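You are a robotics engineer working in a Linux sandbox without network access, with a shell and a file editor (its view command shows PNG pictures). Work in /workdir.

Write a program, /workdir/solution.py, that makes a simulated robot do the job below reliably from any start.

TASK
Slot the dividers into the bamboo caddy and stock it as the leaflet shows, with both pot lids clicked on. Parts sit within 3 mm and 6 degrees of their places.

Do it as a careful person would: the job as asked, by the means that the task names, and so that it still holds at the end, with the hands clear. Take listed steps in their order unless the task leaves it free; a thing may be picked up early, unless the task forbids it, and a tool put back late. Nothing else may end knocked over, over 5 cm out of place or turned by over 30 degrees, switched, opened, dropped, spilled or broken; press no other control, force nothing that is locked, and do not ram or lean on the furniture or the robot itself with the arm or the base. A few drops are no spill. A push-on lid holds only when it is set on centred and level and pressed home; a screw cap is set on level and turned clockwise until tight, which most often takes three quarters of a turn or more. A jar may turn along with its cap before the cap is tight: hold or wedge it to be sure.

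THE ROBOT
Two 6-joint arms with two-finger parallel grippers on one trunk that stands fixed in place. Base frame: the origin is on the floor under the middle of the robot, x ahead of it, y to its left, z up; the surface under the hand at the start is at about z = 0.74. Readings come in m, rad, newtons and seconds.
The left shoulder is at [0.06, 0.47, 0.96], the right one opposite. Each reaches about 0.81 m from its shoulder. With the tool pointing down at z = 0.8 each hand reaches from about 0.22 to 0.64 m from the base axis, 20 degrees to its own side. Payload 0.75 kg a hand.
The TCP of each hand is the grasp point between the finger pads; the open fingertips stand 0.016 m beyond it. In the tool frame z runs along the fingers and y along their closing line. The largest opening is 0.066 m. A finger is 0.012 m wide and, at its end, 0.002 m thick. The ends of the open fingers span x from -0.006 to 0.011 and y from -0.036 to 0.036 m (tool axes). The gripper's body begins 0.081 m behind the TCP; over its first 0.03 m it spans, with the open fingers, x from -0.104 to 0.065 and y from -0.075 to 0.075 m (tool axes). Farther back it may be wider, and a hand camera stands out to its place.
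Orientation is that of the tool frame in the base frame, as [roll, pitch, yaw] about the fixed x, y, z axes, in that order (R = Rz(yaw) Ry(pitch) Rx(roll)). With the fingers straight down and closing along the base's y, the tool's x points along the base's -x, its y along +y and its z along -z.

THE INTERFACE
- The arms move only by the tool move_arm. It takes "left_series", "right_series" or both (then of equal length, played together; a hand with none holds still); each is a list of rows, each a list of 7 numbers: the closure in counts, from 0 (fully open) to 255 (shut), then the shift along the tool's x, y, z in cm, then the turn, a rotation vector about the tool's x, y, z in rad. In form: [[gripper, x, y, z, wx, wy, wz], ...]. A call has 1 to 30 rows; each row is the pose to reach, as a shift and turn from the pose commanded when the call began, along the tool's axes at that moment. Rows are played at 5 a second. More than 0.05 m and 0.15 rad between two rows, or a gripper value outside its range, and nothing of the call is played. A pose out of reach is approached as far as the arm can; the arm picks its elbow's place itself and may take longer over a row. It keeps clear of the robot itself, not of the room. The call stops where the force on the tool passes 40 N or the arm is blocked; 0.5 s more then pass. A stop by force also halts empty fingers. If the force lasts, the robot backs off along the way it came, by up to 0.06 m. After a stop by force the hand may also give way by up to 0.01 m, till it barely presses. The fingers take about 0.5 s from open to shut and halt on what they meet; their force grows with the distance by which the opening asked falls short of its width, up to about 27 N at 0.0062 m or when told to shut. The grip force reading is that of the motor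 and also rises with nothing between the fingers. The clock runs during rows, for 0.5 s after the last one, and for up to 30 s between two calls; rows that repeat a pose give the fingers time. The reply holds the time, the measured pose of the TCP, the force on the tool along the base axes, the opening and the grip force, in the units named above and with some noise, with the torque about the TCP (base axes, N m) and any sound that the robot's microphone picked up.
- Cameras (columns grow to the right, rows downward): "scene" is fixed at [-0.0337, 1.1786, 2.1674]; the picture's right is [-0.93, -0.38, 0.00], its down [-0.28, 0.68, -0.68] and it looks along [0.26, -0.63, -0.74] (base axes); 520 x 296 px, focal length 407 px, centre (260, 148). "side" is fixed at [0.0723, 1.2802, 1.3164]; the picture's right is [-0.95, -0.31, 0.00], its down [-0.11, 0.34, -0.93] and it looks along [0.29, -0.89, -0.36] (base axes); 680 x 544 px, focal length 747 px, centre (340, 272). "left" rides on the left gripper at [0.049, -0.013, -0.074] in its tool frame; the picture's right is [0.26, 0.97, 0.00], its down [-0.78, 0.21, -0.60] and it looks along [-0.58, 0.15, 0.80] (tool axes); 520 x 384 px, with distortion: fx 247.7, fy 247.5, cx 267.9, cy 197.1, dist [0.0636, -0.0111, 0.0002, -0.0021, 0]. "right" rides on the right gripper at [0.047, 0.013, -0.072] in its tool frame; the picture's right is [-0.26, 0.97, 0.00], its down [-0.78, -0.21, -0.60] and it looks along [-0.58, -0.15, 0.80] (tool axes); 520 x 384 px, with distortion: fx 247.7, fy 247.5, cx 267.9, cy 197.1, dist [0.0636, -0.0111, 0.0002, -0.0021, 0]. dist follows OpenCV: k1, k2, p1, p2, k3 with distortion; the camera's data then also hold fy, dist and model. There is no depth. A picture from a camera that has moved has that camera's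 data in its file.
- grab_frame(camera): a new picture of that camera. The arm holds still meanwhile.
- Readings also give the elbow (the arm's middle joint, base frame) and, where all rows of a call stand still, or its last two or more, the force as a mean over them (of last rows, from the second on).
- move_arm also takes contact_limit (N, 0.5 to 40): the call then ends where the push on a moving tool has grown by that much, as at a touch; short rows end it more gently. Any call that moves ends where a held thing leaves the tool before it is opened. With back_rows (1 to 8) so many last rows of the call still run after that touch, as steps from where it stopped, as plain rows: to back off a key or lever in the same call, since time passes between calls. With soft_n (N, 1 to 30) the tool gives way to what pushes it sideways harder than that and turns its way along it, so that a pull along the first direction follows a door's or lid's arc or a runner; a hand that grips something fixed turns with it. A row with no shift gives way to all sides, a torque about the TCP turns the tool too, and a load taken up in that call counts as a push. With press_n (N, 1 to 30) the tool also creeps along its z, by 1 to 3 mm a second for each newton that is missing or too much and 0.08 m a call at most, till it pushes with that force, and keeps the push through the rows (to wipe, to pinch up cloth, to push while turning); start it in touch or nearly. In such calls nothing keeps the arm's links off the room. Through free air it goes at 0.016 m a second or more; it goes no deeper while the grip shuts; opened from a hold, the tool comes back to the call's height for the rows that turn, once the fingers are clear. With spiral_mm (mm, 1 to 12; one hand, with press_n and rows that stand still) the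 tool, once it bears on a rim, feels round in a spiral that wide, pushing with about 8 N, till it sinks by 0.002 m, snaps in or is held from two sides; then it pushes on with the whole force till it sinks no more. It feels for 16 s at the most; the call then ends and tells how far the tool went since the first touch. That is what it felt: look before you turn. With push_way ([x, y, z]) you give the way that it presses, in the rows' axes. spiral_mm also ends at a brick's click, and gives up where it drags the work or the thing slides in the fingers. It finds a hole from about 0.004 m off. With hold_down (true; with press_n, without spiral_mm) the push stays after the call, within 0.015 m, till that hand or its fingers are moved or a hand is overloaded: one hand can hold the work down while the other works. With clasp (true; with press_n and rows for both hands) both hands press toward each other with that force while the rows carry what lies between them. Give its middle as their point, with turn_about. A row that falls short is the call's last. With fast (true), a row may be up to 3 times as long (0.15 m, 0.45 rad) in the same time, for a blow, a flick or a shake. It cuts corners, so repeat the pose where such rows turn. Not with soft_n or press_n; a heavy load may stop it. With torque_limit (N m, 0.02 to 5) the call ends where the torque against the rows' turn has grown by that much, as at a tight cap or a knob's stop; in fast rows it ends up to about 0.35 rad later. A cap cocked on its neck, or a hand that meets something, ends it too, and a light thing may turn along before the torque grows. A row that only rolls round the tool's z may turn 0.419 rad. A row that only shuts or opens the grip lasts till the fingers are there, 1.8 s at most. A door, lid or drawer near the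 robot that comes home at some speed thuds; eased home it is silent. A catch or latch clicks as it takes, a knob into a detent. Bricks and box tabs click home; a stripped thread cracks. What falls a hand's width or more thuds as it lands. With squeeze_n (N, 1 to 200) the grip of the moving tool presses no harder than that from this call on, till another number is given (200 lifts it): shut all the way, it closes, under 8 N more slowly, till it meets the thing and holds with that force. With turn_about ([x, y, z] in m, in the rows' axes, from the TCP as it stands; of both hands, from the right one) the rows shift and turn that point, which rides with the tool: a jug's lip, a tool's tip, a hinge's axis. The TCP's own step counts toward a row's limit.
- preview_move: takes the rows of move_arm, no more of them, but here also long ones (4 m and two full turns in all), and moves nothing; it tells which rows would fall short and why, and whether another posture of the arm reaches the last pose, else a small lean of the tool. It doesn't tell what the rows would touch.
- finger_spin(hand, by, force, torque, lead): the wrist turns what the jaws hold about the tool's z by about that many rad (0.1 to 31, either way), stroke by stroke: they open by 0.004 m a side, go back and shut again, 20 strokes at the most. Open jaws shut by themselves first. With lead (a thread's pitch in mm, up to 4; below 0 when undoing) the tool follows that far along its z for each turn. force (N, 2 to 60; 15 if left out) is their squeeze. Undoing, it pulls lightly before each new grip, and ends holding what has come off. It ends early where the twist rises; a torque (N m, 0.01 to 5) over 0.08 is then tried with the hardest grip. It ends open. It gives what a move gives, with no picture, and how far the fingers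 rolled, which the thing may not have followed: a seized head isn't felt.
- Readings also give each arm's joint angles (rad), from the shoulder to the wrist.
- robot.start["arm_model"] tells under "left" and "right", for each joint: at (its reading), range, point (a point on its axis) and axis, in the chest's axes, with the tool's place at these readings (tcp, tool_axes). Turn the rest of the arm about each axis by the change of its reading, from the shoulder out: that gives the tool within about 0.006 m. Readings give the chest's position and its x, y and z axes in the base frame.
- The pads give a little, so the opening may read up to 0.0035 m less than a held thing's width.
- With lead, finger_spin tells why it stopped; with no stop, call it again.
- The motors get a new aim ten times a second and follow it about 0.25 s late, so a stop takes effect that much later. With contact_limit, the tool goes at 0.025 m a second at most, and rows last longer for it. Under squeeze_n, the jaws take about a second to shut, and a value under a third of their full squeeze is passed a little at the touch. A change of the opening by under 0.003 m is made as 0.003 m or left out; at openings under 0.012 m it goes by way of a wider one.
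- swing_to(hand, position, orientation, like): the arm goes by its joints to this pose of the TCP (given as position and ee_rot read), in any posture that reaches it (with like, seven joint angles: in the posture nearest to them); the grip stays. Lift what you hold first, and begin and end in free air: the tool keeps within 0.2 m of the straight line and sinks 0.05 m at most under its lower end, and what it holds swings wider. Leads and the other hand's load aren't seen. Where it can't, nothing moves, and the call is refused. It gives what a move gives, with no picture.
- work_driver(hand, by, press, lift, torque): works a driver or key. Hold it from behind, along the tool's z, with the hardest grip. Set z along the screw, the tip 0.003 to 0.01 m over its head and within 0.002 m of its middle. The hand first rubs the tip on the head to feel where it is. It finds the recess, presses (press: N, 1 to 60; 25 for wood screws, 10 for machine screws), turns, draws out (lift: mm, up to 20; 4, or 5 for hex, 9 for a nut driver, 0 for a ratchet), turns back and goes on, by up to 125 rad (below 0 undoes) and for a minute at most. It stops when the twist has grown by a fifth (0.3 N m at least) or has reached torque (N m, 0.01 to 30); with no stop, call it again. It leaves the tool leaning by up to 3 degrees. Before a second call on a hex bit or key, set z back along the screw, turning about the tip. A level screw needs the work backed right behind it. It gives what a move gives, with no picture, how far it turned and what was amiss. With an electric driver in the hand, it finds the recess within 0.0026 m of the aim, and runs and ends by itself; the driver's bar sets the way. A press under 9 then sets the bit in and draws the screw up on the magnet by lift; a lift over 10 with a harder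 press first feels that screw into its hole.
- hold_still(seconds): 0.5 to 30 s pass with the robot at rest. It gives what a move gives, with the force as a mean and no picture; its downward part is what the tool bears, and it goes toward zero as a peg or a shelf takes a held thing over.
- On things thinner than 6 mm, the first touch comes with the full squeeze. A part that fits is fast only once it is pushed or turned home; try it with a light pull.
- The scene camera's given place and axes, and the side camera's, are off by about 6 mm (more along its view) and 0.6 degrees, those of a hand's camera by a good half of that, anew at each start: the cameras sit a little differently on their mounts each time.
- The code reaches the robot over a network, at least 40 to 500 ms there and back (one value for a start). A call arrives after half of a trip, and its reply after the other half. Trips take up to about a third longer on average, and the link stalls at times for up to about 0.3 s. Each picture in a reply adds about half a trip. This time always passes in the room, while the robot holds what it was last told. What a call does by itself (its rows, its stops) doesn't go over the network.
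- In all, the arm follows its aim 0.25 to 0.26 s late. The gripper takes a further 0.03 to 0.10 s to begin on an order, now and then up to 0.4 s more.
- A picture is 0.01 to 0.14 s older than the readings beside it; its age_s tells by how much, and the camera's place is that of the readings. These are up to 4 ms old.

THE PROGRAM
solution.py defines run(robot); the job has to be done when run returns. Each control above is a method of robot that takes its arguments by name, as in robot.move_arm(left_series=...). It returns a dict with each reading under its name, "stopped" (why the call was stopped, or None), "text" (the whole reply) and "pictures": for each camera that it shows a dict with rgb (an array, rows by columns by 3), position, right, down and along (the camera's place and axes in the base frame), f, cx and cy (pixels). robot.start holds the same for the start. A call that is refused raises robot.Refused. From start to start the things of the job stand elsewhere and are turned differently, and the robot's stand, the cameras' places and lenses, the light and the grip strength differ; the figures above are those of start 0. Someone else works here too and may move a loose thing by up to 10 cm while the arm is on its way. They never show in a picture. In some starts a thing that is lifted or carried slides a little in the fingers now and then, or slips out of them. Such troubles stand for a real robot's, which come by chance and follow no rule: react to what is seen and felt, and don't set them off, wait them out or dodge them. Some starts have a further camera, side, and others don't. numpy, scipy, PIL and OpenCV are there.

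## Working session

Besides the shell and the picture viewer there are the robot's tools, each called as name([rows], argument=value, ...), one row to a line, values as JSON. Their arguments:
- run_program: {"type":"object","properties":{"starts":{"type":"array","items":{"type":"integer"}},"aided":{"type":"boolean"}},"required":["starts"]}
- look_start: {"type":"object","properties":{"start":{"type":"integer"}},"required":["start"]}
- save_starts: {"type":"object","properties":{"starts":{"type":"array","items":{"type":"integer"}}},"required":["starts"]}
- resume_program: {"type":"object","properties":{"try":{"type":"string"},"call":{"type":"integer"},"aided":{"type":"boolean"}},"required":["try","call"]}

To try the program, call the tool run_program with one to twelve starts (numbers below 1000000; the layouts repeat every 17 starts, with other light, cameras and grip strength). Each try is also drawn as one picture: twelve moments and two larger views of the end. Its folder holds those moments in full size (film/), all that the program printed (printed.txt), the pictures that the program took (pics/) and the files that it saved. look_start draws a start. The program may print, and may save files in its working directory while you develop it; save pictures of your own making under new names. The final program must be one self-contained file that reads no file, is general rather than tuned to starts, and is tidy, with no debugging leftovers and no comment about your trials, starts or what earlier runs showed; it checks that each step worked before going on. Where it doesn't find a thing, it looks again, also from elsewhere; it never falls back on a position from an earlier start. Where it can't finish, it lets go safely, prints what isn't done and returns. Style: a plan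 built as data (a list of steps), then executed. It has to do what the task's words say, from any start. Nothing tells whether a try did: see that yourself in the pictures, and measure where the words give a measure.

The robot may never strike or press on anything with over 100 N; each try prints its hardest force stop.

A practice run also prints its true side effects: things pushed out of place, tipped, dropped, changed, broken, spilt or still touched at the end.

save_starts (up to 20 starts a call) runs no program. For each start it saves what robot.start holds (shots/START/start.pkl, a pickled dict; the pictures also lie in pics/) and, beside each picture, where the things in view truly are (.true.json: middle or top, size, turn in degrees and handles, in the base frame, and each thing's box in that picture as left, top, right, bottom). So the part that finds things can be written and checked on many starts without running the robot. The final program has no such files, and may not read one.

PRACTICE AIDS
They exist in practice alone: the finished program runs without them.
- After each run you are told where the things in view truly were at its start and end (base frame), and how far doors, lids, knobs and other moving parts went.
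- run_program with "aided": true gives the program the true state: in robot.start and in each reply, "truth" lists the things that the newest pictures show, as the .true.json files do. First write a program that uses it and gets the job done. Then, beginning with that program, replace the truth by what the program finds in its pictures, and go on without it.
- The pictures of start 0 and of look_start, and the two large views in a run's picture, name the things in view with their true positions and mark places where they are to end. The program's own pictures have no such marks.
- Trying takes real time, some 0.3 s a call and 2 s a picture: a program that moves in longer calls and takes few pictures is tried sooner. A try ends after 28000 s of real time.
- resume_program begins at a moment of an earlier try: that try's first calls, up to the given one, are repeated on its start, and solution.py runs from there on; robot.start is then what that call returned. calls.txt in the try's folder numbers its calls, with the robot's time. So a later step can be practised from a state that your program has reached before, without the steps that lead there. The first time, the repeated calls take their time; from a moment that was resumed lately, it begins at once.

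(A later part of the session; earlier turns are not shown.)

```bash
cd /workdir && cat src/f_planning.py src/g_plan.py
```

```text
# ---------------------------------------------------------------- planning

@dataclass(frozen=True)
class Grip:
    """How a kind of thing is held; lengths are in mm."""
    width: float
    squeeze: float   # N
    headings: int    # how many ways round the fingers can take it
    depths: tuple    # of the fingertips under the thing's top, the best first
    offsets: tuple = (0,)  # of the fingertips from the thing's middle
    drops: tuple = (0,)    # how far it may slide down its compartment where the fingers have no room to follow
    skews: tuple = (0,)    # degrees by which the fingers may be off square, to fetch it nearer


KNOB = Grip(16, 200, 24, (13.5,))
GRIPS = {"divider": Grip(5, 200, 2, (13, 10), (-24, 24)), "bottle": Grip(23, 15, 24, (16.5,)),
         "box": Grip(40, 7, 4, (13, 10, 7.5), (0, -9, 9), (0, 9, 18), (0, -14, 14, -28, 28)),
         "pot": Grip(40, 12, 24, (14, 10), drops=(0, 9, 18)), "lid": KNOB, "closed pot": KNOB}
TILTS = np.array([0, 12, 22, 30, 37, 44, 50, 56]) * DEG
FINGERTIP = np.array([(-6, 0, 16), (9, 0, 16)]) * MM
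FREE_VIEW = np.array([0, -0.35])  # the way from a camera to the middle of what the fingers leave free
RISE = 0.1
ROOMY = 0.04
DETOUR = 2
PICK_PLAY, RELEASE_PLAY = 10 * MM, 4 * MM


def hand_points(opening):
    points = fingers(round(opening / MM)).skin(4 * MM)
    points = points[(points[:, Z] > -0.02) | (np.arange(len(points)) % 4 == 0)]
    return np.concatenate([points, HAND_BODY.skin(16 * MM)])


def obstacles(world, side):
    """What a hand has to keep clear of."""
    return [thing for thing in world.found() if thing.carrier != side] + world.blinds(side)


def clearance(world, poses, points, things):
    """For each pose of some points, how far they keep from the table and some things, up to ROOMY."""
    spots = place(poses, points)
    gaps = np.minimum(spots[..., Z].min(-1) - TABLE_Z, ROOMY)
    owners, spots = np.repeat(np.arange(len(poses)), len(points)), spots.reshape(-1, 3)
    for thing in things:
        pose = world.pose(thing)
        corners = place(pose, thing.shape.corners)
        near = np.flatnonzero(spots[:, Z] < corners[:, Z].max() + ROOMY)
        for axis in (X, Y):
            own = spots[near, axis]
            near = near[(own > corners[:, axis].min() - ROOMY) & (own < corners[:, axis].max() + ROOMY)]
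        np.minimum.at(gaps, owners[near], thing.shape.distance(place(inverse(pose), spots[near])))
    return gaps


def strain(joints):
    """What a posture costs: more with a nearly straight elbow or wrist, endless beyond the joints' range."""
    straight = np.maximum((60, 32) - joints[..., [2, 4]] / DEG, 0) / 17
    return np.where(((joints > JOINT_LOW) & (joints < JOINT_HIGH)).all(-1), (straight ** 2).sum(-1), np.inf)


def grasps(thing):
    """Tool poses in a thing's frame, by heading and manner, and what each manner costs. The fingers close level."""
    grip = GRIPS[thing.kind]
    heading, tilt, spin, depth, offset = combinations(turns_of(thing), TILTS, (0, np.pi),
                                                      np.array(grip.depths) * MM, np.array(grip.offsets) * MM)
    turn = tool_turn(0, tilt, spin)
    over_tip = -place(turn, FINGERTIP)[..., Z].min(-1)
    holds = (about(Z, heading) @ along(X, offset - (over_tip - depth / 2) * np.tan(tilt))
             @ along(Z, thing.shape.height - depth + over_tip) @ turn)
    cost = (tilt / (35 * DEG)) ** 2 + (depth.max() - depth) / (5 * MM) + np.abs(offset) / (30 * MM)
    return holds.reshape(grip.headings, -1, 4, 4), cost.reshape(grip.headings, -1)


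def width_across(thing, hold):
    """How wide a thing is between the fingers, for a tool pose in its frame."""
    return GRIPS[thing.kind].width * MM * (1 if thing.kind in ROUND else np.abs(hold[:2, Y]).sum())


def squared_up(thing, hold, opening):
    """A tool pose in a thing's frame, as it is once the pads have centred it and, by the opening, lie flat on it."""
    closing = unit(hold[:3, Y] * (1, 1, 0))
    if thing.kind not in ROUND and opening < (GRIPS[thing.kind].width + 1.5) * MM:
        closing = np.round(closing)
    spot = hold[:3, 3]
    return frame(spot - closing * (closing @ spot), np.cross(hold[:3, Y], closing)) @ frame(-spot) @ hold


def neighbours(world, side, thing):
    """What stands round a thing that a hand takes or puts down."""
    return [other for other in world.found() + world.blinds(side)[:1] if other not in [thing] + world.riders(thing)]


def effort(world, side, tools, opening, thing):
    """What it costs a hand to come straight down to each of some poses, and its joints there."""
    joints = world.joints_for(side, tools)
    above = world.joints_for(side, along(Z, RISE) @ tools)
    cost = (strain(joints) + strain(above)) / 2
    cost[np.abs(above - joints).max(-1) > 1] = np.inf
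    possible = np.isfinite(cost)
    gap = clearance(world, tools[possible], hand_points(opening), neighbours(world, side, thing)) / MM
    cost[possible] += np.where(gap > 0, (np.maximum(7 - gap, 0) / 3.5) ** 2 + (20 - np.minimum(gap, 20)) / 40, np.inf)
    return cost, joints


def leaving(world, side, tools, thing):
    """What it costs a hand to let go of a thing at each of some poses, its joints there, and the drop that this takes."""
    grip = GRIPS[thing.kind]
    drops = np.array(grip.drops) * MM
    costs, joints = effort(world, side, along(Z, drops) @ tools[..., None, :, :], grip.width * MM + RELEASE_PLAY, thing)
    costs += drops / (7 * MM)
    return costs.min(-1), joints[..., 0, :], drops[costs.argmin(-1)]


def picks(world, thing, pose):
    """For each hand, the cost and the joints of each grasp of a thing that stands at a pose."""
    holds, awkward = grasps(thing)
    ways = {side: effort(world, side, pose @ holds, GRIPS[thing.kind].width * MM + PICK_PLAY, thing) for side in SIDES}
    return {side: (cost + awkward / 2, joints) for side, (cost, joints) in ways.items()}


def puts(world, thing, pose):
    """For each hand, the cost and the joints of each grasp with which it may leave a thing at a pose."""
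    holds, awkward = grasps(thing)
    ways = {side: leaving(world, side, pose @ holds, thing) for side in SIDES}
    return {side: (cost + awkward / 2, joints) for side, (cost, joints, _) in ways.items()}


def cheapest(ways):
    return min(cost.min() for cost, _ in ways.values())


@dataclass
class Transfer:
    """One pick and place: the thing ends at its target, turned about its own axis by turn."""
    cost: float
    side: str = None
    grasp: np.ndarray = None
    turn: float = 0.0
    stopover: tuple = None   # carrier and pose in it, where the thing can't go straight to its place


def turns_of(thing):
    return np.arange(GRIPS[thing.kind].headings) * 2 * np.pi / GRIPS[thing.kind].headings


def transfers(thing, picking, putting):
    """The best pair of a pick and a put, for each turn at the target that the thing's symmetry allows."""
    holds, _ = grasps(thing)
    best = [Transfer(np.inf)] * len(holds)
    for side, (k, turn) in itertools.product(SIDES, enumerate(turns_of(thing))):
        (first, start), (last, end) = picking[side], (np.roll(part, -k, 0) for part in putting[side])
        lean = lean_of(forward(side, (start + end) / 2) @ inverse(holds))
        cost = first + last + 0.1 * np.abs(end - start).max(-1) + np.where(lean < 25 * DEG, (lean / (20 * DEG)) ** 2, np.inf)
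        pick = np.unravel_index(cost.argmin(), cost.shape)
        if cost[pick] < best[k].cost:
            best[k] = Transfer(cost[pick], side, holds[pick], turn)
    return best


def stopovers(world, thing):
    """Free places to put a thing down on its way, as carrier and pose in it: slots of the rests, or the table."""
    if thing.kind == "divider":
        slots = [(rest, frame((0, y * MM, REST_FLOOR * MM))) for rest in world.found() if rest.kind == "rest"
                 for y in ((0,) if rest.shape is LONG_REST else (-REST_PITCH, 0, REST_PITCH))]
        return [(rest, slot) for rest, slot in slots if (rest is not thing.carrier)
                and all(length((other.base - slot)[:3, 3]) > 0.02 for other in world.riders(rest))]
    x, y = combinations(np.arange(0.26, 0.6, 0.01), np.arange(-0.45, 0.45, 0.01))
    spots = np.column_stack([x, y, np.full(len(x), TABLE_Z + 8 * MM)])
    room = np.min([other.shape.distance(place(inverse(world.pose(other)), spots))
                   for other in world.found() if other is not thing], 0)
    far = np.hypot(x - SHOULDER[X], np.abs(y) + SHOULDER[Y]) - 2 * np.minimum(room, 0.06) + (room < 0.034)
    places = []
    while len(places) < 8 and far.min() < 1:
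        best = far.argmin()
        places.append(best)
        far += length(spots - spots[best]) < 0.05
    return [(None, on_table(x[i], y[i], yaw * DEG)) for i in places for yaw in ((0, 30, 60) if thing.kind == "box" else (0,))]


def plan_transfer(world, thing, target, facing):
    """The first pick and place of the best way to a target; facing is the cost of ending turned."""
    skews = {skew * DEG: picks(world, thing, world.pose(thing) @ about(Z, skew * DEG)) for skew in GRIPS[thing.kind].skews}
    skew = min(skews, key=lambda skew: cheapest(skews[skew]) + (2 * DETOUR + abs(skew) / (14 * DEG) if skew else 0))
    picking, putting = skews[skew], puts(world, thing, target)
    direct = transfers(thing, picking, putting)
    turned = facing * (np.arange(len(direct)) > 0)
    costs = np.array([way.cost for way in direct]) + turned + (np.inf if skew else 0)
    best, least = direct[costs.argmin()], costs.min()
    for carrier, spot in stopovers(world, thing):
        if least <= DETOUR + 1.5 * (cheapest(picking) + cheapest(putting)) + 0.5:
            break
        pose = world.place_on(carrier, spot)
        onward = np.array([way.cost for way in transfers(thing, picks(world, thing, pose), putting)])
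        for k, way in enumerate(transfers(thing, picking, puts(world, thing, pose)) if DETOUR + onward.min() < least else ()):
            cost = DETOUR + way.cost + (np.roll(onward, k) + turned).min()
            if cost < least:
                best, least, way.stopover = way, cost, (carrier, spot)
    if not np.isfinite(least):
        raise Trouble(f"no hand can bring the {thing.name} to its place")
    best.grasp, best.turn = about(Z, skew) @ best.grasp, best.turn - skew
    return best


def release_cost(world, thing, poses):
    """What it costs to put a thing down at each of some poses, held as it is, and the drops."""
    costs, joints, drops = leaving(world, thing.carrier, poses @ inverse(world.local(thing)), thing)
    return costs + np.abs(joints - world.joints[thing.carrier]).max(-1), drops


def release_opening(world, thing, least):
    """The opening that leaves the fingers as far from a held thing as from its neighbours."""
    side, openings = thing.carrier, least + np.arange(RELEASE_PLAY, 0.018, 2 * MM)
    gaps = [clearance(world, world.tool(side)[None], hand_points(opening), neighbours(world, side, thing))[0]
            for opening in openings]
    return openings[np.minimum(gaps, (openings - least) / 2).argmax()]


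def plan_release(world, thing):
    """The easiest free place for a thing that is in a hand, as carrier and pose in it."""
    places = [(carrier, spot @ about(Z, turn)) for carrier, spot in stopovers(world, thing) for turn in turns_of(thing)]
    costs = release_cost(world, thing, np.array([world.place_on(*where) for where in places]))[0] if places else [np.inf]
    if not np.isfinite(np.min(costs)):
        raise Trouble(f"there is nowhere to put the {thing.name} down")
    return places[np.argmin(costs)]


def raised(world, side, joints, points, height):
    """Joints on the way straight up till the points are above a height; the wrist draws in where it has to."""
    tool = world.tool(side, joints)
    rise = max(0, height - place(tool, points)[:, Z].min())
    tools = along(Z, np.linspace(0, rise, 2 + int(rise / 0.02))) @ tool
    wrists = tools[:, :3, 3] - HAND * tools[:, :3, Z] - shoulder_of(side)
    limit = np.sqrt(max(0.592, length(wrists[0]) + 5 * MM) ** 2 - wrists[:, Z] ** 2)
    tools[:, :2, 3] -= unit(wrists[:, :2]) * np.maximum(length(wrists[:, :2]) - limit, 0)[:, None]
    return world.joints_for(side, tools)[1:] if rise else joints[None]


def route(world, side, goal, points):
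    """A path of joint angles that goes up, across and down, high enough to clear everything."""
    start, best = world.joints[side], (-np.inf, None)
    far = length(np.diff(world.tool(side, np.array([start, goal]))[:, :3, 3], axis=0)[0]) + 0.1 * length(goal - start)
    wary = far > 0.12 or len(world.found()) < len(world.things)
    for height in (0, 0.82, 0.86, 0.89, 0.92, 0.96, 1.0)[2 * int(wary):]:
        up, down = (raised(world, side, end, points, height) for end in (start, goal))
        across = world.tool(side, np.linspace(up[-1], down[-1], 4 + int(far / 0.015)))
        gap = clearance(world, across, points, obstacles(world, side)).min()
        best = max(best, (gap, [*up, *down[::-1], goal]), key=lambda option: option[0])
        if gap > min(0.03, 0.008 + 0.1 * far):
            break
    return best[1]


def sight(world, spots, eyes, things):
    """For each of some eyes, the share of some spots that none of the things hides."""
    seen = np.ones((len(spots), len(eyes)), bool)
    for thing in things:
        back = inverse(world.pose(thing))
        for own, spot in zip(seen, place(back, spots)):
            own &= thing.shape.cast(spot, place(back, eyes) - spot)[0] > 1
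    return seen.mean(0)


def viewpoint(world, arm, spots, distance, azimuth, pitch, lowest=0.0):
    """Joints from which an arm's camera sees some spots past its fingers, about from a given way; or None."""
    heading, tilt, spin, farther = combinations(np.arange(12) * 30 * DEG, np.array([0, 15, 30, 45]) * DEG,
                                                np.arange(24) * 15 * DEG, (1, 1.15, 1.3, 1.5))
    tools = tool_turn(heading, tilt, spin)
    cameras = tools @ arm.mount
    rays = cameras[:, :3, :3] @ unit(np.append(FREE_VIEW, 1))
    eyes = spots.mean(0) - distance * farther[:, None] * rays
    tools[:, :3, 3] = eyes - cameras[:, :3, 3]
    joints = world.joints_for(arm.side, tools)
    wanted = np.array([np.sin(pitch) * np.cos(azimuth), np.sin(pitch) * np.sin(azimuth), -np.cos(pitch)])
    cost = (length(rays - wanted) + 0.7 * farther + 0.3 * tilt + 0.05 * np.abs(joints - arm.joints).max(1)
            + 0.02 * strain(joints))
    wrists_apart = SIDES[arm.side] * (tools - world.tool(OTHER[arm.side]))[:, Y] @ (0, 0, -HAND, 1)
    cost[(tools[:, X, 3] < 0.17) | (length((tools[:, :3, 3] - shoulder_of(arm.side))[:, :2]) < 0.17)
         | (wrists_apart < 0.2)] = np.inf
    things, points = obstacles(world, arm.side), hand_points(FULL_OPENING)
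    possible = np.flatnonzero(np.isfinite(cost))
    ahead = (spots - eyes[:, None]) @ cameras[:, :3, :3]
    framed = (np.abs(ahead[..., :2] / ahead[..., Z:] - FREE_VIEW) < (0.85, 0.33)).all(-1)
    cost[possible] -= 2 * sight(world, spots, eyes[possible], things) + 2 * framed[possible].mean(1)
    for batch in np.array_split(np.argsort(cost)[:1200], 12):
        hand = place(tools[batch], points)
        good = (np.isfinite(cost[batch]) & (hand[..., Z].min(1) > lowest)
                & (clearance(world, tools[batch], points, things) > 0.025))
        if not any(thing.kind == "leaflet" for thing in world.found()):
            good &= (hand[..., X] - 0.6 * (hand[..., Z] - TABLE_Z)).max(1) < 0.55
        if good.any():
            return joints[batch[good.argmax()]]
    return None

# ----------------------------------------------------------------- the job

@dataclass(frozen=True)
class Step:
    """Put a part (any one whose name begins so) at x, y, z in mm and a yaw in degrees on its base, within so many mm."""
    part: str
    base: str
    place: tuple
    within: float = field(default=2, compare=False)

    @property
    def seat(self):
        return frame(np.array(self.place[:3]) * MM, (0, 0, self.place[3] * DEG))


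def cell(column, row):
    """A compartment, counted from the left as seen from the plate."""
    return (column - 2.5) * PITCH, {"front": -0.5, "back": 0.5}[row] * PITCH, FLOOR, 0


TOLERANCE, LOOSELY = 3, 6
PLAN = [
    Step("long divider", "caddy", (0, 0, FLOOR, 0)),
    Step("short divider", "caddy", (-PITCH, 0, FLOOR, 90)),
    Step("short divider", "caddy", (0, 0, FLOOR, 90)),
    Step("short divider", "caddy", (PITCH, 0, FLOOR, 90)),
    Step("shampoo", "caddy", cell(1, "back")),
    Step("conditioner", "caddy", cell(2, "back")),
    Step("shower gel", "caddy", cell(3, "back")),
    Step("lotion", "caddy", cell(4, "back")),
    Step("shower cap box", "caddy", cell(2, "front")),
    Step("bath cube box", "caddy", cell(3, "front")),
    Step("swab pot", "caddy", cell(1, "front"), within=LOOSELY),
    Step("pad pot", "caddy", cell(4, "front"), within=LOOSELY),
    # Pressing a lid home shifts its pot, so each pot is centred by the knob afterwards.
    Step("lid", "swab pot", (0, 0, RIM - PLUG, 0)),
    Step("swab pot", "caddy", cell(1, "front")),
    Step("lid", "pad pot", (0, 0, RIM - PLUG, 0)),
    Step("pad pot", "caddy", cell(4, "front")),
]
```

```bash
cd /workdir && cat src/h_job.py
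```

```text
TRIES, TROUBLES = 14, 6
TCP = np.eye(4)
HOVER = 4 * MM
# Standard deviations in the tool's axes: of a fresh hold, of its creeping, and of a slip.
IN_HAND = np.array([1.2 * MM, 0.2 * MM, 1.2 * MM, 0.3 * DEG, 2 * DEG, 0.15 * DEG])
CREEPING = np.array([1 * MM, 0.05 * MM, 1 * MM, 0.1 * DEG, 3 * DEG, 0.05 * DEG])
SLIPPING = np.array([5 * MM, 0.1 * MM, 5 * MM, 0.2 * DEG, 10 * DEG, 0.1 * DEG])
NUDGED = spread(1, 0, 0, 0.5)
SHOVED = spread(6, 0, 0, 4)
LET_GO = spread(1, 0.5, 1, 1.5)
IN_GROOVE = np.array([0.5 * MM, 0.3 * MM, 0.2 * MM, 0.3 * DEG, 0.1 * DEG, 0.1 * DEG])
SEARCH = np.array([(0, 0), (0, 0), (0.7, 1), (-0.7, -1), (1, -1.5), (-1, 1.5)]) * MM


class Robot:
    """Both arms: how they get about, look and search."""

    def __init__(self, robot):
        self.world = World(make_things())
        self.named = {thing.name: thing for thing in self.world.things}
        self.arms = {side: Arm(robot, side, self.world) for side in SIDES}
        self.caddy, self.out, self.swings = self.named["caddy"], set(SIDES), itertools.count(50, 73)
        for thing in self.world.things:
            if thing.kind == "divider":
                self.world.loosen(thing, IN_REST)

    def held(self, arm):
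        return next((thing for thing in self.world.things if thing.carrier == arm.side), None)

    def travel(self, arm, joints):
        points, thing = hand_points(arm.opening), self.held(arm)
        if thing:
            points = np.concatenate([points, place(self.world.local(thing), thing.shape.skin(8 * MM))])
        self.out.add(arm.side)
        arm.follow(route(self.world, arm.side, joints, points), 0.02 if thing else 0.04)
        if not arm.anchored:
            arm.anchor()

    def park(self, side):
        if side in self.out:
            self.travel(self.arms[side], backward(side, frame((0.27, 0.5 * SIDES[side], 1.05)) @ tool_turn(0, 0)))
            self.out.remove(side)

    def rise(self, arm, height):
        arm.reach(along(Z, height) @ self.world.tool(arm.side), TCP, learn=False)

    def look(self, arm, *watched):
        """Take a picture and measure what it shows, the watched things even if they have jumped.

        Gives the share of edges found, for each thing in view.
        """
        world, view = self.world, arm.picture()
        edge_on = [thing for thing in world.things if thing.kind == "divider" and thing.carrier == arm.side]
        support = world.measure(view, [thing for thing in world.found() if thing.kind != "leaflet" and thing not in edge_on])
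        for thing in watched:
            if support.get(thing, 1) < 0.62:
                jump = (SLIPPING, inverse(world.local(thing))) if thing.carrier in SIDES else (SHOVED,)
                support[thing] = world.refit(view, thing, support[thing], *jump)
        return support

    def face(self, side, spots, distance, swing, pitch, lowest=0.0):
        """Aim a camera at some spots, swung aside from the way the arm reaches to them. Gives the arm, if it can."""
        arm, spots = self.arms[side], np.atleast_2d(spots)
        away = spots.mean(0) - shoulder_of(side)
        joints = viewpoint(self.world, arm, spots, distance, np.arctan2(away[Y], away[X]) + swing, pitch, lowest)
        if joints is None or self.held(arm):
            return None
        self.travel(arm, joints)
        if arm.counts:
            arm.set_fingers(FULL_OPENING)
        return arm

    def pictures(self, side, shots, lowest):
        """Pictures for a list of (spots, distance, swing, pitch)."""
        self.park(OTHER[side])
        return [arm.picture() for shot in shots if (arm := self.face(side, *shot, lowest))]

    def idle(self):
        return [side for side in SIDES if not self.held(self.arms[side])]

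    def sweep(self):
        """Pictures of the table from well above everything, from other sides each time."""
        views, swing = [], next(self.swings) * DEG
        for side in self.idle():
            spots = [np.array([x, y * SIDES[side], 0.76]) for y in (0.42, 0.12) for x in (0.32, 0.58)]
            views += self.pictures(side, [(spot, 0.38, turn, 25 * DEG) for turn, order in ((swing, 1), (-swing, -1))
                                          for spot in spots[::order]], 0.92)
        return views

    def survey(self):
        """Calibrate both arms and find everything."""
        world, views = self.world, []
        for arm in self.arms.values():
            arm.aim = backward(arm.side, along(Z, 0.03) @ forward(arm.side, arm.joints))
            arm.anchor()
        for _ in range(3):
            views += self.sweep()
            for side in SIDES:
                world.find_fingers([view for view in views if view.side == side])
            if not world.knows(self.caddy):
                views += self.find_caddy(views)
            missing = [thing for thing in world.things if thing.base is None and world.knows(self.caddy)]
            for thing in sorted(missing, key=lambda thing: thing.kind in ("rest", "lid")):
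                identify(world, thing, views)
            if len(world.found()) == len(world.things):
                return
        if not world.knows(self.caddy):
            raise Trouble("the caddy isn't found")

    def find_caddy(self, views):
        """Find the leaflet and the caddy, and calibrate on the caddy from nearby. Gives the new pictures."""
        world, close = self.world, []
        for thing in (self.caddy, self.named["leaflet"]):
            guess(world, thing, views)
        if world.knows(self.caddy):
            middle = world.pose(self.caddy)[:3, 3] + (0, 0, 0.02)
            for side in list(SIDES)[::-1]:
                close += self.pictures(side, [(middle, 0.22, swing * DEG, 30 * DEG) for swing in (-120, -45, 45, 120)], 0.87)
            if not calibrate(world, self.caddy, views + close):
                self.caddy.base = None
            elif plate_ahead(world, self.caddy, views + close) < 0:
                world.turn(self.caddy, np.pi)
            guess(world, self.named["leaflet"], views + close)
        return close

    def circle(self, pose, distance):
        """Pictures of a place from four sides, other ones each time."""
        spot = np.append(pose[:2, 3], TABLE_Z + 0.03)
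        side = min(self.idle(), key=lambda side: length(spot - shoulder_of(side)))
        swings = sorted(wrap(next(self.swings) * DEG) for _ in range(4))
        return self.pictures(side, [(spot, distance, swing, 25 * DEG) for swing in swings], 0.89)

    def search(self, thing, base=None, seat=None):
        """Look for a thing: at its seat if it was last near that, round where it was last, then all over the table."""
        world, views = self.world, []
        if thing.last is not None:
            if base and length((world.place_on(base, seat) - thing.last)[:2, 3]) < 0.04:
                views += self.circle(thing.last, 0.2)
                if confirm(world, thing, views, world.place_on(base, seat), SEATED, base):
                    return
            for _ in range(2):
                views += self.circle(thing.last, 0.33)
                if identify(world, thing, views, thing.last[:3, 3], 0.18):
                    return
        if not identify(world, thing, views + self.sweep()):
            raise Trouble(f"the {thing.name} isn't found")

    def expect(self, thing, support):
        """Make sure that a picture showed a thing; else it counts as lost, or the rest that it stands in does."""
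        if support.get(thing, 0) < SEEN:
            self.world.lose(thing.carrier if getattr(thing.carrier, "kind", None) == "rest" else thing)
            raise Trouble(f"the {thing.name} isn't where it was")

    def pick(self, arm, thing, grasp):
        world, grip, width = self.world, GRIPS[thing.kind], width_across(thing, grasp)

        def over(height):
            return along(Z, height) @ world.pose(thing) @ grasp

        self.park(OTHER[arm.side])
        self.travel(arm, world.joints_for(arm.side, over(0.07)))
        arm.set_fingers(width + PICK_PLAY + 6 * MM)
        watched = thing.carrier if getattr(thing.carrier, "kind", None) == "rest" else thing
        world.loosen(watched, NUDGED)
        self.expect(thing, self.look(arm, watched))
        arm.set_fingers(width + PICK_PLAY)
        arm.reach(over(0.026), TCP)
        world.loosen(watched, NUDGED)
        self.expect(thing, self.look(arm, watched))
        arm.reach(over(0.016), TCP)
        arm.trim(over(0.012), TCP, spread(1.5, 4, 1.5, 1.5), HOVER)
        for height in (0.006, 0):
            arm.reach(over(height), TCP)
        arm.set_fingers(0, grip.squeeze)
        if not max(grip.width - 4.5, grip.width / 2) * MM < arm.opening < width + 2.5 * MM:
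            arm.set_fingers(width + PICK_PLAY)
            world.loosen(watched, SHOVED)
            raise Trouble(f"the fingers missed the {thing.name}")
        hold = inverse(world.pose(thing)) @ world.tool(arm.side)
        world.put(thing, world.tool(arm.side) @ inverse(squared_up(thing, hold, arm.opening)), IN_HAND, arm.side, hold)

    def recover(self):
        """After trouble: see what the hands still hold, and lift them clear."""
        for arm in self.arms.values():
            thing = self.held(arm)
            if thing and arm.opening < GRIPS[thing.kind].width * MM / 2:
                self.world.lose(thing)
            if self.world.tool(arm.side)[Z, 3] < 0.88:
                self.rise(arm, 0.05)
            if not arm.anchored:
                arm.anchor()


class Placing:
    """Putting down a held thing at a seat on a base, or on the table, while the other hand's camera watches."""

    def __init__(self, robot, thing, base, seat):
        self.robot, self.world, self.thing, self.base, self.seat = robot, robot.world, thing, base, seat
        self.arm = self.watcher = robot.arms[thing.carrier]
        self.snug, self.snaps = bool(base) and thing.kind in ("divider", "lid"), self.arm.snaps
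        self.entry, self.drop = 0 if base is None else base.shape.height - seat[Z, 3], 0
        half = thing.shape.high[X]
        self.limits = {"divider": np.array([1.5 * MM, 0.6 * MM, 3.5 * MM, 1.2 * DEG, 2 * MM / half, 0.6 * MM / half]),
                       "lid": spread(0.5, 3.5, 1.2, 10)}.get(thing.kind, spread(1.2, 3.5, 1.5, 1.5))

    def goal(self, height=0.0):
        return along(Z, height) @ self.world.place_on(self.base, self.seat)

    def hold(self):
        return self.world.local(self.thing)

    def miss(self):
        return step_of(inverse(self.goal()) @ self.world.pose(self.thing))

    def lower(self, height, learn=False):
        return self.arm.reach(self.goal(height), self.hold(), self.limits, 3 * MM, learn)

    def foot_heights(self):
        """How high the corners of the thing's foot are above its seat."""
        corners = self.thing.shape.corners
        return place(nudge(self.miss()), corners[corners[:, Z] < 0.1 * MM])[:, Z]

    def inside(self):
        """Whether the thing's foot is past the rim of its seat."""
        miss = self.miss()
        return (self.foot_heights().max() < self.entry - (1 if self.thing.kind == "lid" else 4) * MM
                and length(miss[:2]) < 0.01 and abs(miss[5]) < 15 * DEG)

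    def watch(self, *arms):
        """Measure the thing and its base anew, as either may have given way."""
        below = [thing for thing in dict.fromkeys((self.robot.caddy, self.base)) if self.base]
        self.world.loosen(self.thing, CREEPING, inverse(self.hold()))
        for thing in below:
            self.world.loosen(thing, NUDGED)
        supports = [self.robot.look(arm, *below[-1:], self.thing) for arm in dict.fromkeys(arms)]
        return {thing: max(support.get(thing, 0) for support in supports) for thing in below + [self.thing]}

    def approach(self):
        """Bring the thing over its seat, unless it is in there already, and the other hand's camera beside it."""
        shape = self.thing.shape
        if not self.inside():
            self.robot.rise(self.arm, 0.02)
            self.robot.park(OTHER[self.arm.side])
            self.robot.travel(self.arm, self.world.joints_for(self.arm.side, self.goal(self.entry + 0.022) @ inverse(self.hold())))
        corners = shape.middle + 0.45 * (shape.high - shape.low) * np.column_stack(combinations(*[(-1, 1)] * 3))
        spots = place(self.goal(self.entry / 2 if self.inside() else self.entry + HOVER), corners)
        self.watcher = self.robot.face(OTHER[self.arm.side], spots, 0.19, 0, 45 * DEG) or self.arm
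        support = self.watch(self.arm, self.watcher)
        if self.base:
            self.robot.expect(self.base if self.base.kind == "rest" else self.robot.caddy, support)
        (cost,), (self.drop,) = release_cost(self.world, self.thing, self.goal()[None])
        if not np.isfinite(cost):
            raise Trouble(f"the {self.thing.name} has slid too far in the fingers")

    def enter(self):
        """Get the thing's foot past the rim, trying a little to the side where it catches."""
        for aside in SEARCH:
            self.lower(self.entry + HOVER + 3 * MM, learn=True)
            for _ in range(3):
                crossing = self.goal(self.entry - MM) @ frame((*aside, 0))
                self.arm.trim(crossing, self.hold(), self.limits, HOVER + MM)
                before = self.miss()
                if self.snug:
                    self.watch(self.watcher)
                if length((self.miss() - before) / self.limits) < 0.9:
                    break
            self.arm.dip(self.foot_heights().max() - self.entry + 4 * MM, self.hold())
            if self.thing.kind != "lid":
                self.lower(self.entry - 9 * MM)
            self.watch(self.watcher)
            if self.snapped() or self.inside():
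                return
            self.lower(self.entry + 0.012)
            self.watch(self.arm, self.watcher)
        raise Trouble(f"the {self.thing.name} doesn't go in")

    def slide_home(self):
        """Lower a divider down its grooves, with a light push if it stays high."""
        for height in (18 * MM, 9 * MM):
            if height < self.miss()[Z] - 3 * MM:
                self.lower(height)
                self.watch(self.watcher)
        for force in (0, 12, 12, 16):
            self.lower(-1.5 * MM)
            if force:
                self.arm.press(self.hold(), force)
            self.watch(self.watcher)
            if self.miss()[Z] < 2.5 * MM:
                return
            if force:
                self.lower(self.miss()[Z] + 6 * MM)
        raise Trouble(f"the {self.thing.name} sticks on its way down")

    def set_down(self):
        """Lower a loose thing onto the middle of its seat, and again if it then is high or off that."""
        for tries in range(4):
            self.lower(self.drop + HOVER + 2 * MM)
            if self.base:
                self.arm.trim(self.goal(self.drop + MM), self.hold(), spread(0.7, 3, 1.5, 1.5), HOVER)
            self.arm.dip(max(self.foot_heights().min() - self.drop + MM, 0), self.hold())
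            self.watch(self.watcher)
            low = self.foot_heights().min() < self.drop + 4 * MM
            if low and (self.base is None or length(self.miss()[:2]) < (1.1 + 0.2 * tries) * MM):
                return
        if not low:
            raise Trouble(f"the {self.thing.name} sticks on its way down")

    def snapped(self):
        return self.arm.snaps > self.snaps

    def click_on(self):
        """Press a lid home; where it doesn't snap, let it settle level between the fingers and press again."""
        for force in (28, 32, 34):
            if not self.snapped():
                self.arm.press(self.hold(), force)
            if self.snapped():
                return
            self.arm.set_fingers(self.arm.opening + RELEASE_PLAY)
            self.arm.set_fingers(0, KNOB.squeeze)
            self.watch(self.watcher)
            if self.foot_heights().max() < MM:
                return
            if not self.inside():
                break
        raise Trouble(f"the {self.thing.name} doesn't click on")

    def join(self):
        """A lid that is clicked on is one thing with its pot, which the hand now holds by the knob."""
        world, pot = self.world, self.base
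        pose = frame((*(self.world.pose(self.thing) - self.goal())[:2, 3], 0)) @ world.pose(pot)
        world.things.remove(self.thing)
        pot.kind, pot.shape = "closed pot", closed_pot(pot.colour)
        world.put(pot, pose, IN_HAND + CREEPING, self.arm.side, inverse(pose) @ world.tool(self.arm.side))

    def let_go(self):
        """Open the fingers, lift them and see that the thing stays. Grooves leave a divider no choice of place."""
        world, thing = self.world, self.thing
        pose = self.goal() @ nudge(self.miss() * (1, 1, 0, 0, 0, 1) * (not self.snug))
        self.arm.set_fingers(release_opening(world, thing, max(GRIPS[thing.kind].width * MM, self.arm.opening)))
        world.put(thing, pose, IN_GROOVE if self.snug else LET_GO, self.base)
        self.robot.rise(self.arm, 0.025)
        if self.base:
            world.loosen(self.base, NUDGED)
        supports = [self.robot.look(arm, thing).get(thing, 0) for arm in dict.fromkeys((self.arm, self.watcher))]
        if max(supports) < SEEN:
            world.lose(thing)
            raise Trouble(f"the {thing.name} isn't where it was put")

    def run(self):
        closing = self.snug and self.thing.kind == "lid"
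        self.approach()
        try:
            if self.base and not self.inside():
                self.enter()
            (self.click_on if closing else self.slide_home if self.snug else self.set_down)()
        except Trouble:
            if not (closing and self.snapped()):
                raise
        self.join() if closing else self.let_go()


class Job:
    """Carries out steps of the plan, each till the pictures show it done."""

    def __init__(self, robot):
        self.robot, self.world, self.parts = robot, robot.world, {}

    def part_for(self, step):
        """The thing that a step is about; of several alike, the nearest."""
        if step not in self.parts:
            target = self.world.place_on(self.robot.named[step.base], step.seat)
            spare = [thing for thing in self.world.things
                     if thing.name.startswith(step.part) and thing not in self.parts.values()]
            self.parts[step] = min(spare, key=lambda thing: length((self.world.pose(thing) - target)[:3, 3])
                                   if self.world.knows(thing) else np.inf)
        return self.parts[step]

    def done(self, step, within):
        thing, base = self.parts.get(step), self.robot.named[step.base]
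        if step.part == "lid":
            return base.kind == "closed pot"
        if thing is None or thing.carrier is not base:
            return False
        pose = inverse(step.seat) @ self.world.local(thing)
        turned = 0 if thing.kind in ROUND else abs(wrap(yaw_of(pose), YAW_PERIOD[thing.kind] * DEG))
        return length(pose[:3, 3]) < within * MM and max(lean_of(pose), turned) < 2 * within * DEG

    def locate(self, thing):
        """Search for a thing that is lost, or for what it stands in."""
        if thing.base is None:
            step = next((step for step, part in self.parts.items() if part is thing), None)
            self.robot.search(thing, *(self.robot.named[step.base], step.seat) if step else ())
        elif not self.world.knows(thing):
            self.locate(thing.carrier)

    def advance(self, step, troubles):
        """Bring a step's part to its place, or a stage nearer to it."""
        world, base = self.world, self.robot.named[step.base]
        for needed in (self.robot.caddy, base):
            self.locate(needed)
        thing, target = self.part_for(step), world.place_on(base, step.seat)
        if not world.knows(thing):
            return self.locate(thing)
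        if thing.carrier in SIDES:
            costs, _ = release_cost(world, thing, target @ about(Z, turns_of(thing)))
            again = troubles % 3 != 2 and np.isfinite(costs.min())
            carrier, seat = (base, step.seat @ about(Z, turns_of(thing)[costs.argmin()])) if again else plan_release(world, thing)
        else:
            way = plan_transfer(world, thing, target, 0)
            carrier, seat = way.stopover or (base, step.seat)
            seat = seat @ about(Z, way.turn)
            self.robot.pick(self.robot.arms[way.side], thing, way.grasp)
        Placing(self.robot, thing, carrier, seat).run()

    def carry_out(self, step):
        """Work at a step till it is done; after some tries, a part that stands loosely in its place will do for now."""
        troubles = 0
        for tries in itertools.count():
            if self.done(step, step.within if tries < 3 else LOOSELY):
                return
            if tries == TRIES or troubles == TROUBLES:
                raise Trouble(f"the {step.part} could not be put in its place")
            try:
                self.advance(step, troubles)
            except Trouble as trouble:
                print(f"Trying again, as {trouble}.")
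                troubles += 1
                self.robot.recover()

    def inspect(self):
        """Measure the stocked caddy anew, from several sides. Tells whether every step still holds."""
        world, caddy = self.world, self.robot.caddy
        stock = [thing for thing in world.riders(caddy) if thing.kind not in ("divider", "lid")]
        for thing in [caddy] + stock:
            world.loosen(thing, NUDGED)
        spots, supports = place(world.pose(caddy), np.array([(x, 0, 0.06) for x in (-0.08, 0, 0.08)])), []
        for side in SIDES:
            self.robot.park(OTHER[side])
            for swing in (-100, 0, 100):
                if arm := self.robot.face(side, spots, 0.18, swing * DEG, 25 * DEG):
                    supports.append(self.robot.look(arm, caddy))
        for thing in stock:
            if max(support.get(thing, 0) for support in supports) < SEEN:
                world.lose(thing)
        return all(self.done(step, step.within) for step in PLAN)

    def leave(self):
        """Put down whatever is still held, and take the hands clear."""
        for side, arm in self.robot.arms.items():
            try:
                if thing := self.robot.held(arm):
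                    Placing(self.robot, thing, *plan_release(self.world, thing)).run()
                self.robot.park(side)
            except Trouble as trouble:
                print(f"The {side} hand stays where it is, as {trouble}.")
                arm.set_fingers(FULL_OPENING)


def run(robot):
    job = Job(Robot(robot))
    try:
        job.robot.survey()
        for _ in range(3):
            for step in PLAN:
                job.carry_out(step)
            if job.inspect():
                break
    except Trouble as trouble:
        print(f"Stopping, as {trouble}.")
    job.leave()
    undone = [f"{step.part} on the {step.base}" for step in dict.fromkeys(PLAN) if not job.done(step, TOLERANCE)]
    print("Not done: " + ", ".join(undone) if undone else "The caddy is stocked and both lids are clicked on.")
```

```bash
cd /workdir; cat dev/footer.py; cat build.sh; ls runs dev
```

```text
# ======== dev footer
import pickle,time,traceback,sys,os,builtins
np.set_printoptions(precision=1,suppress=True,linewidth=200,formatter={'float':lambda x:'%.1f'%x})
_log=open('log.txt','w');_S={'n':0,'calls':0,'truth':None,'t':0,'goal':None};_M=[]
def L(*a): builtins.print(*a,file=_log,flush=True)
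def print(*a): L('##',*a);builtins.print(str(a[0]).replace('Trying again, as the','T:')[:60])
class _R:
    def __init__(s,r): s.r=r;s.start=r.start;s.Refused=r.Refused
    def __getattr__(s,n):
        def f(**k):
            r=getattr(s.r,n)(**k);_S['calls']+=1;_S['t']=r.get('time',_S['t'])
            if n!='grab_frame': _S['last']=r
            else:
                _S['truth']=K=r.get('truth')
                for x in (K['things'] if isinstance(K,dict) else K or []): _S.setdefault('all',{})[x['name']]=x
            x=[l for l in r['text'].split('\n') if not any(l.startswith(p) for p in('time','left_','right_','chest','left ','right ','stops so far'))]
            if x and n!='grab_frame': L('   text:',*x)
            return r
        return f
def _f(T): s=step_of(T);return np.r_[s[:3]/MM,s[3:]/DEG]
def _wrap(c,n,after=None,before=None):
    o=getattr(c,n)
    def f(s,*a,**k):
        b=before(s,*a,**k) if before else None
        r=o(s,*a,**k)
        if after: after(s,r,b,*a,**k)
        return r
    setattr(c,n,f)
def _snap(w): return w.state.copy(),w.cov.copy(),[(t.base,t.carrier.name if isinstance(t.carrier,Thing) else t.carrier) for t in w.things],dict(w.joints),dict(w.pictured),[t.name for t in w.things]
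_AL={'caddy':'bamboo caddy','shampoo':'mini shampoo','conditioner':'mini conditioner','shower gel':'mini shower gel','lotion':'mini lotion','pad pot':'cotton pad pot','lid':'pot lid','long rest':'slotted rest','short rest':'slotted rest'}
def _true(w,t):
    K=_S['truth'];K=K['things'] if isinstance(K,dict) else K or []
    n=t.name.rstrip(' 123');c=[k for k in K if k['name']==_AL.get(n,n)];m=place(w.pose(t),t.shape.middle[None])[0]
    if c: k=min(c,key=lambda k:length(k['centre']-m));return k,(m-k['centre'])/MM
def _short(n): return n.replace('divider','d').replace(' ','')
def _saveview(v,b,w):
    _S['n']+=1;os.makedirs('ov',exist_ok=True);d=dict(v.__dict__);d['rgb']=v.rgb.astype(np.float16);d['hand']=_open(v);d['blinds']=[b.base for b in v.blinds]+[w.openings[OTHER[v.side]]]
    pickle.dump((d,b,_snap(w)),open('ov/%03d.pkl'%_S['n'],'wb'))
def _open(v): return 2*np.abs(v.hand.shape.solids[0].corners[0,1])
def _look(j,r,b,arm,*a,**k):
    v=_S['view'];w=j.world;f=_S.get('focus');_saveview(v,b,w);o=[]
    if f and w.knows(f):
        if _S['goal']:
            base,seat=_S['goal'];o+=['| rel',_f(inverse(w.place_on(base,seat))@w.pose(f))]
        if f.carrier in SIDES: o+=['hand',_f(inverse(w.local(f))@f.base)[[0,1,2,4]]*-1]
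        x=_true(w,f)
        if x: o+=['| err',x[1],'tilt',x[0]['tilt'],'z',np.array(x[0]['foot_top_z'])/MM-740]
    L('  look',_S['n'],arm.side[0],' '.join('%s=%d'%(_short(t.name),100*x) for t,x in r.items() if t is f or x<.45),*o)
_wrap(Arm,'picture',lambda a,r,b:_S.update(view=r))
_wrap(Robot,'look',_look,lambda j,*a,**k:_snap(j.world))
def _F(a): return np.array(_S['last'][a.side+'_contact_force']).round().astype(int)
_wrap(Arm,'reach',lambda a,r,b,pose,*x,**k:L('    reach z=%.1f'%((pose[2,3]-TABLE_Z)/MM),np.r_[r[:3]/MM,r[3:]/DEG],'F',_F(a)))
_wrap(Arm,'trim',lambda a,r,b,*x,**k:L('    trim',_S['calls']-b),lambda *a,**k:_S['calls'])
_wrap(Arm,'dip',lambda a,r,b,d,*x,**k:L('    dip %.1f went %.1f'%(d/MM,(b-forward(a.side,a.joints)[2,3])/MM),_F(a)),lambda a,*x,**k:forward(a.side,a.joints)[2,3])
_wrap(Arm,'press',lambda a,r,b,*x,**k:L('    press',len(_M)-b[1],*['%s %s'%((forward(a.side,m[1])[:3,3]-b[0])/MM,m[3]) for m in _M[b[1]:][-3:]]),lambda a,*x,**k:(forward(a.side,a.joints)[:3,3],len(_M)))
_wrap(Arm,'follow',lambda a,r,b,path,pace,learn=True:_M.append((a.side,b,path[-1],a.joints.copy(),a.aim.copy(),a.way.copy(),learn,len(path),pace)),lambda a,*x,**k:a.joints.copy())
_wrap(Arm,'play',lambda a,r,b,*x,**k:_M.append((a.side,a.joints.copy(),a.aim.copy(),_S['last'][a.side+'_contact_force'],_S['last'][a.side+'_moment'])))
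_wrap(Arm,'set_fingers',lambda a,r,b,o,*x:o or L('    fingers -> %.1f'%(a.opening/MM),_S['last'][a.side+'_finger_force']))
def _pick0(j,arm,t,g): _S['focus']=t;_S['goal']=None;L('PICK',t.name,arm.side,'tilt %d'%(lean_of(g@about(X,np.pi))/DEG+.5),'^' if g[2,0]>.01 else 'v',g[:3,3]/MM,'call',_S['calls'],'t',_S['t'])
_wrap(Robot,'pick',None,_pick0)
def _place0(p): t,b,s=p.thing,p.base,p.seat;_S['focus']=t;_S['goal']=b,s;L('PLACE',t.name,b and b.name,s[:3,3]/MM,'call',_S['calls'])
_wrap(Placing,'run',None,_place0)
_wrap(Placing,'let_go',None,lambda p:L('  LETGO drop %d'%(p.drop/MM)))
_wrap(Placing,'join',None,lambda p:L('  JOIN'))
_wrap(Robot,'search',lambda j,r,b,t,*a:L('  found',j.world.pose(t)[:3,3]/MM,'call',_S['calls']),lambda j,t,*a:L('SEARCH',t.name,'call',_S['calls']))
_wrap(Robot,'survey',lambda j,r,b:L('SURVEY missing',[t.name for t in j.world.things if not j.world.knows(t)],'call',_S['calls']))
_wrap(World,'refit',lambda w,r,b,v,t,s,*a:r>s and L('    refit',_short(t.name),'%d->%d'%(100*s,100*r)))
_wrap(Robot,'__init__',lambda j,r,b,x:pickle.dump({s:a.mount for s,a in j.arms.items()},open('mounts.pkl','wb')))
def _rep(j,r,b):
    w=j.world;L('INSPECT',r,'call',_S['calls']);A=_S.get('all',{});c=A.get('bamboo caddy');W=[]
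    if c and w.knows(j.robot.caddy):
        y=c['yaw']*DEG+np.clip(wrap(yaw_of(w.pose(j.robot.caddy))-c['yaw']*DEG),-.5*DEG,.5*DEG);C=inverse(on_table(*c['centre'][:2],y))
    for st in dict.fromkeys(PLAN):
        t=j.parts.get(st)
        if t and w.knows(t) and t.kind not in('divider','lid'):
            k=c and A.get(_AL.get(t.name,t.name));e=(place(C,np.array([k['centre']]))[0]/MM-st.place[:3])[:2] if k else np.zeros(2)
            f=_f(inverse(st.seat)@w.local(t));L('   ',t.name,f,'true',e);W.append('%.1f/%.1f'%(length(f[:2]),length(e)))
    builtins.print(r,*W)
_wrap(Job,'inspect',_rep,lambda j:_S.update(focus=None))
_run=run
def run(robot):
    t0=time.time()
    try: _run(_R(robot))
    except Exception: L(traceback.format_exc()[-900:]);builtins.print(traceback.format_exc()[-200:])
    pickle.dump(_M,open('moves.pkl','wb'))
    builtins.print('calls',_S['calls'],'clock',_S['t'],'cpu',round(time.process_time()),'wall',round(time.time()-t0))
#!/bin/bash
cd /workdir; cat src/*.py > solution.py; for f in "$@"; do cat dev/$f.py >> solution.py; done; python -c "import ast;ast.parse(open('/workdir/solution.py').read())"
dev:
c1.pkl
c1.py
c2.py
c3.py
c4.py
c5.py
collect.py
common.py
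crop.py
d1.py
eb.py
ex1.py
exbase.py
f1.py
f2.py
f3.py
footer.py
hist.py
j1.py
k1.py
k2.py
kin.py
lf.py
lg.py
lib.py
lidfit.py
m1.py
m2.py
mont.py
ov.py
p1.py
p2.py
p3.py
p4.py
p5.py
plan0.py
sv.py
v1.py
v10.py
v11.py
v12.py
v13.py
v14.py
v15.py
v16.py
v2.py
v3.py
v4.py
v5.py
v6.py
v7.py
v8.py
v9.py
vis0.py
zoom.py

runs:
008_start0
008_start10
008_start15
008_start3
008_start4
008_start5
008_start7
009_start9
010_start9
011_start9
012_start9
013_start9
014_start9
015_start9
016_start9
017_start2
017_start9
018_start2
018_start9
019_start0
019_start1
019_start10
019_start12
019_start2
019_start3
019_start5
019_start6
019_start7
019_start8
020_start20
020_start21
020_start29
020_start32
```

```bash
cd /workdir && cat dev/lg.py | head -30; grep -n "PICK\|PLACE\|##\|SEARCH\|INSPECT\|LETGO\|JOIN" runs/020_start29/log.txt | head -90
```

```text
import re,sys,glob,collections
R=collections.defaultdict(list)
for f in sorted(glob.glob(f'/workdir/runs/{sys.argv[1]}_*/log.txt')):
    L=open(f).read().split('\n');name=None
    for i,l in enumerate(L):
        if l.startswith('PLACE'): name=re.match(r'PLACE (.*?) (caddy|swab pot|pad pot|None|long rest|short rest) \[',l).group(1).replace('divider','d').replace(' ','')
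        if l.startswith('PICK') and name and L[i-1].startswith('  look'):
            s=[int(m.group(1)) for x in L[i-3:i] if (m:=re.search(name+r'=(\d+)',x)) and x.startswith('  look')]
            R[name.rstrip('123')].append(max(s[-2:] or [0]));name=None
for k,v in R.items(): print(k,sorted(v))
2:PICK long divider left tilt 22 ^ [28.3 -0.0 40.1] call 94 t 204.6
11:PLACE long divider caddy [0.0 0.0 8.0] call 109
27:  LETGO drop 0
31:PICK short divider 1 left tilt 12 ^ [-26.2 0.0 39.9] call 131 t 275.0
40:PLACE short divider 1 caddy [-51.0 0.0 8.0] call 145
56:  LETGO drop 0
60:PICK short divider 2 left tilt 30 ^ [-30.0 0.0 39.9] call 168 t 346.5
69:PLACE short divider 2 caddy [0.0 0.0 8.0] call 180
85:  LETGO drop 0
89:PICK short divider 3 left tilt 0 v [24.0 0.0 39.0] call 206 t 425.3
98:PLACE short divider 3 long rest [0.0 0.0 6.0] call 220
110:  LETGO drop 0
114:PICK short divider 3 right tilt 12 v [-26.3 0.0 40.5] call 240 t 495.7
123:PLACE short divider 3 caddy [51.0 0.0 8.0] call 253
139:  LETGO drop 0
143:PICK shampoo left tilt 12 v [-0.5 1.9 91.0] call 279 t 574.6
152:PLACE shampoo caddy [-76.5 25.5 8.0] call 292
173:  LETGO drop 0
177:PICK conditioner right tilt 30 v [-4.1 -4.1 91.9] call 328 t 682.7
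186:PLACE conditioner caddy [-25.5 25.5 8.0] call 342
211:  LETGO drop 0
215:PICK conditioner left tilt 30 ^ [0.0 5.0 90.4] call 389 t 834.2
224:PLACE conditioner caddy [-25.5 25.5 8.0] call 404
243:  LETGO drop 0
247:PICK conditioner left tilt 30 ^ [0.0 5.0 90.4] call 439 t 952.2
256:PLACE conditioner caddy [-25.5 25.5 8.0] call 453
275:  LETGO drop 0
279:PICK shower gel right tilt 22 v [-1.0 -3.9 91.7] call 480 t 1030.3
288:PLACE shower gel caddy [25.5 25.5 8.0] call 493
313:  LETGO drop 0
317:PICK shower gel right tilt 22 v [-1.0 -3.9 91.7] call 539 t 1168.7
326:PLACE shower gel caddy [25.5 25.5 8.0] call 551
341:  LETGO drop 0
345:PICK lotion right tilt 22 v [-3.5 -2.0 91.7] call 590 t 1299.5
354:PLACE lotion caddy [76.5 25.5 8.0] call 602
379:  LETGO drop 0
383:PICK shower cap box left tilt 44 v [-4.8 19.3 64.8] call 644 t 1417.5
392:PLACE shower cap box None [260.0 0.0 740.0] call 658
399:  LETGO drop 0
404:PICK shower cap box right tilt 22 ^ [-0.0 -4.3 64.1] call 673 t 1477.6
413:PLACE shower cap box caddy [-25.5 -25.5 8.0] call 687
438:  LETGO drop 0
442:PICK bath cube box right tilt 12 v [0.0 2.3 64.5] call 732 t 1622.2
451:PLACE bath cube box caddy [25.5 -25.5 8.0] call 746
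476:  LETGO drop 9
480:PICK swab pot left tilt 22 v [-3.2 3.2 62.3] call 789 t 1760.3
489:PLACE swab pot caddy [-76.5 -25.5 8.0] call 802
510:  LETGO drop 0
514:PICK pad pot left tilt 37 v [-4.2 7.3 62.2] call 840 t 1873.8
523:PLACE pad pot caddy [76.5 -25.5 8.0] call 855
548:  LETGO drop 9
552:PICK lid 2 left tilt 12 ^ [-1.1 -1.9 31.4] call 897 t 2005.2
561:PLACE lid 2 swab pot [0.0 0.0 51.0] call 911
572:  JOIN
573:PLACE swab pot caddy [-76.5 -25.5 8.0] call 933
584:  LETGO drop 0
588:PICK lid 1 left tilt 37 ^ [-1.9 7.0 30.9] call 953 t 2122.8
597:PLACE lid 1 pad pot [0.0 0.0 51.0] call 969
610:  JOIN
611:PLACE pad pot caddy [76.5 -25.5 8.0] call 1000
626:  LETGO drop 0
636:INSPECT True call 1050
645:## The caddy is stocked and both lids are clicked on.
```

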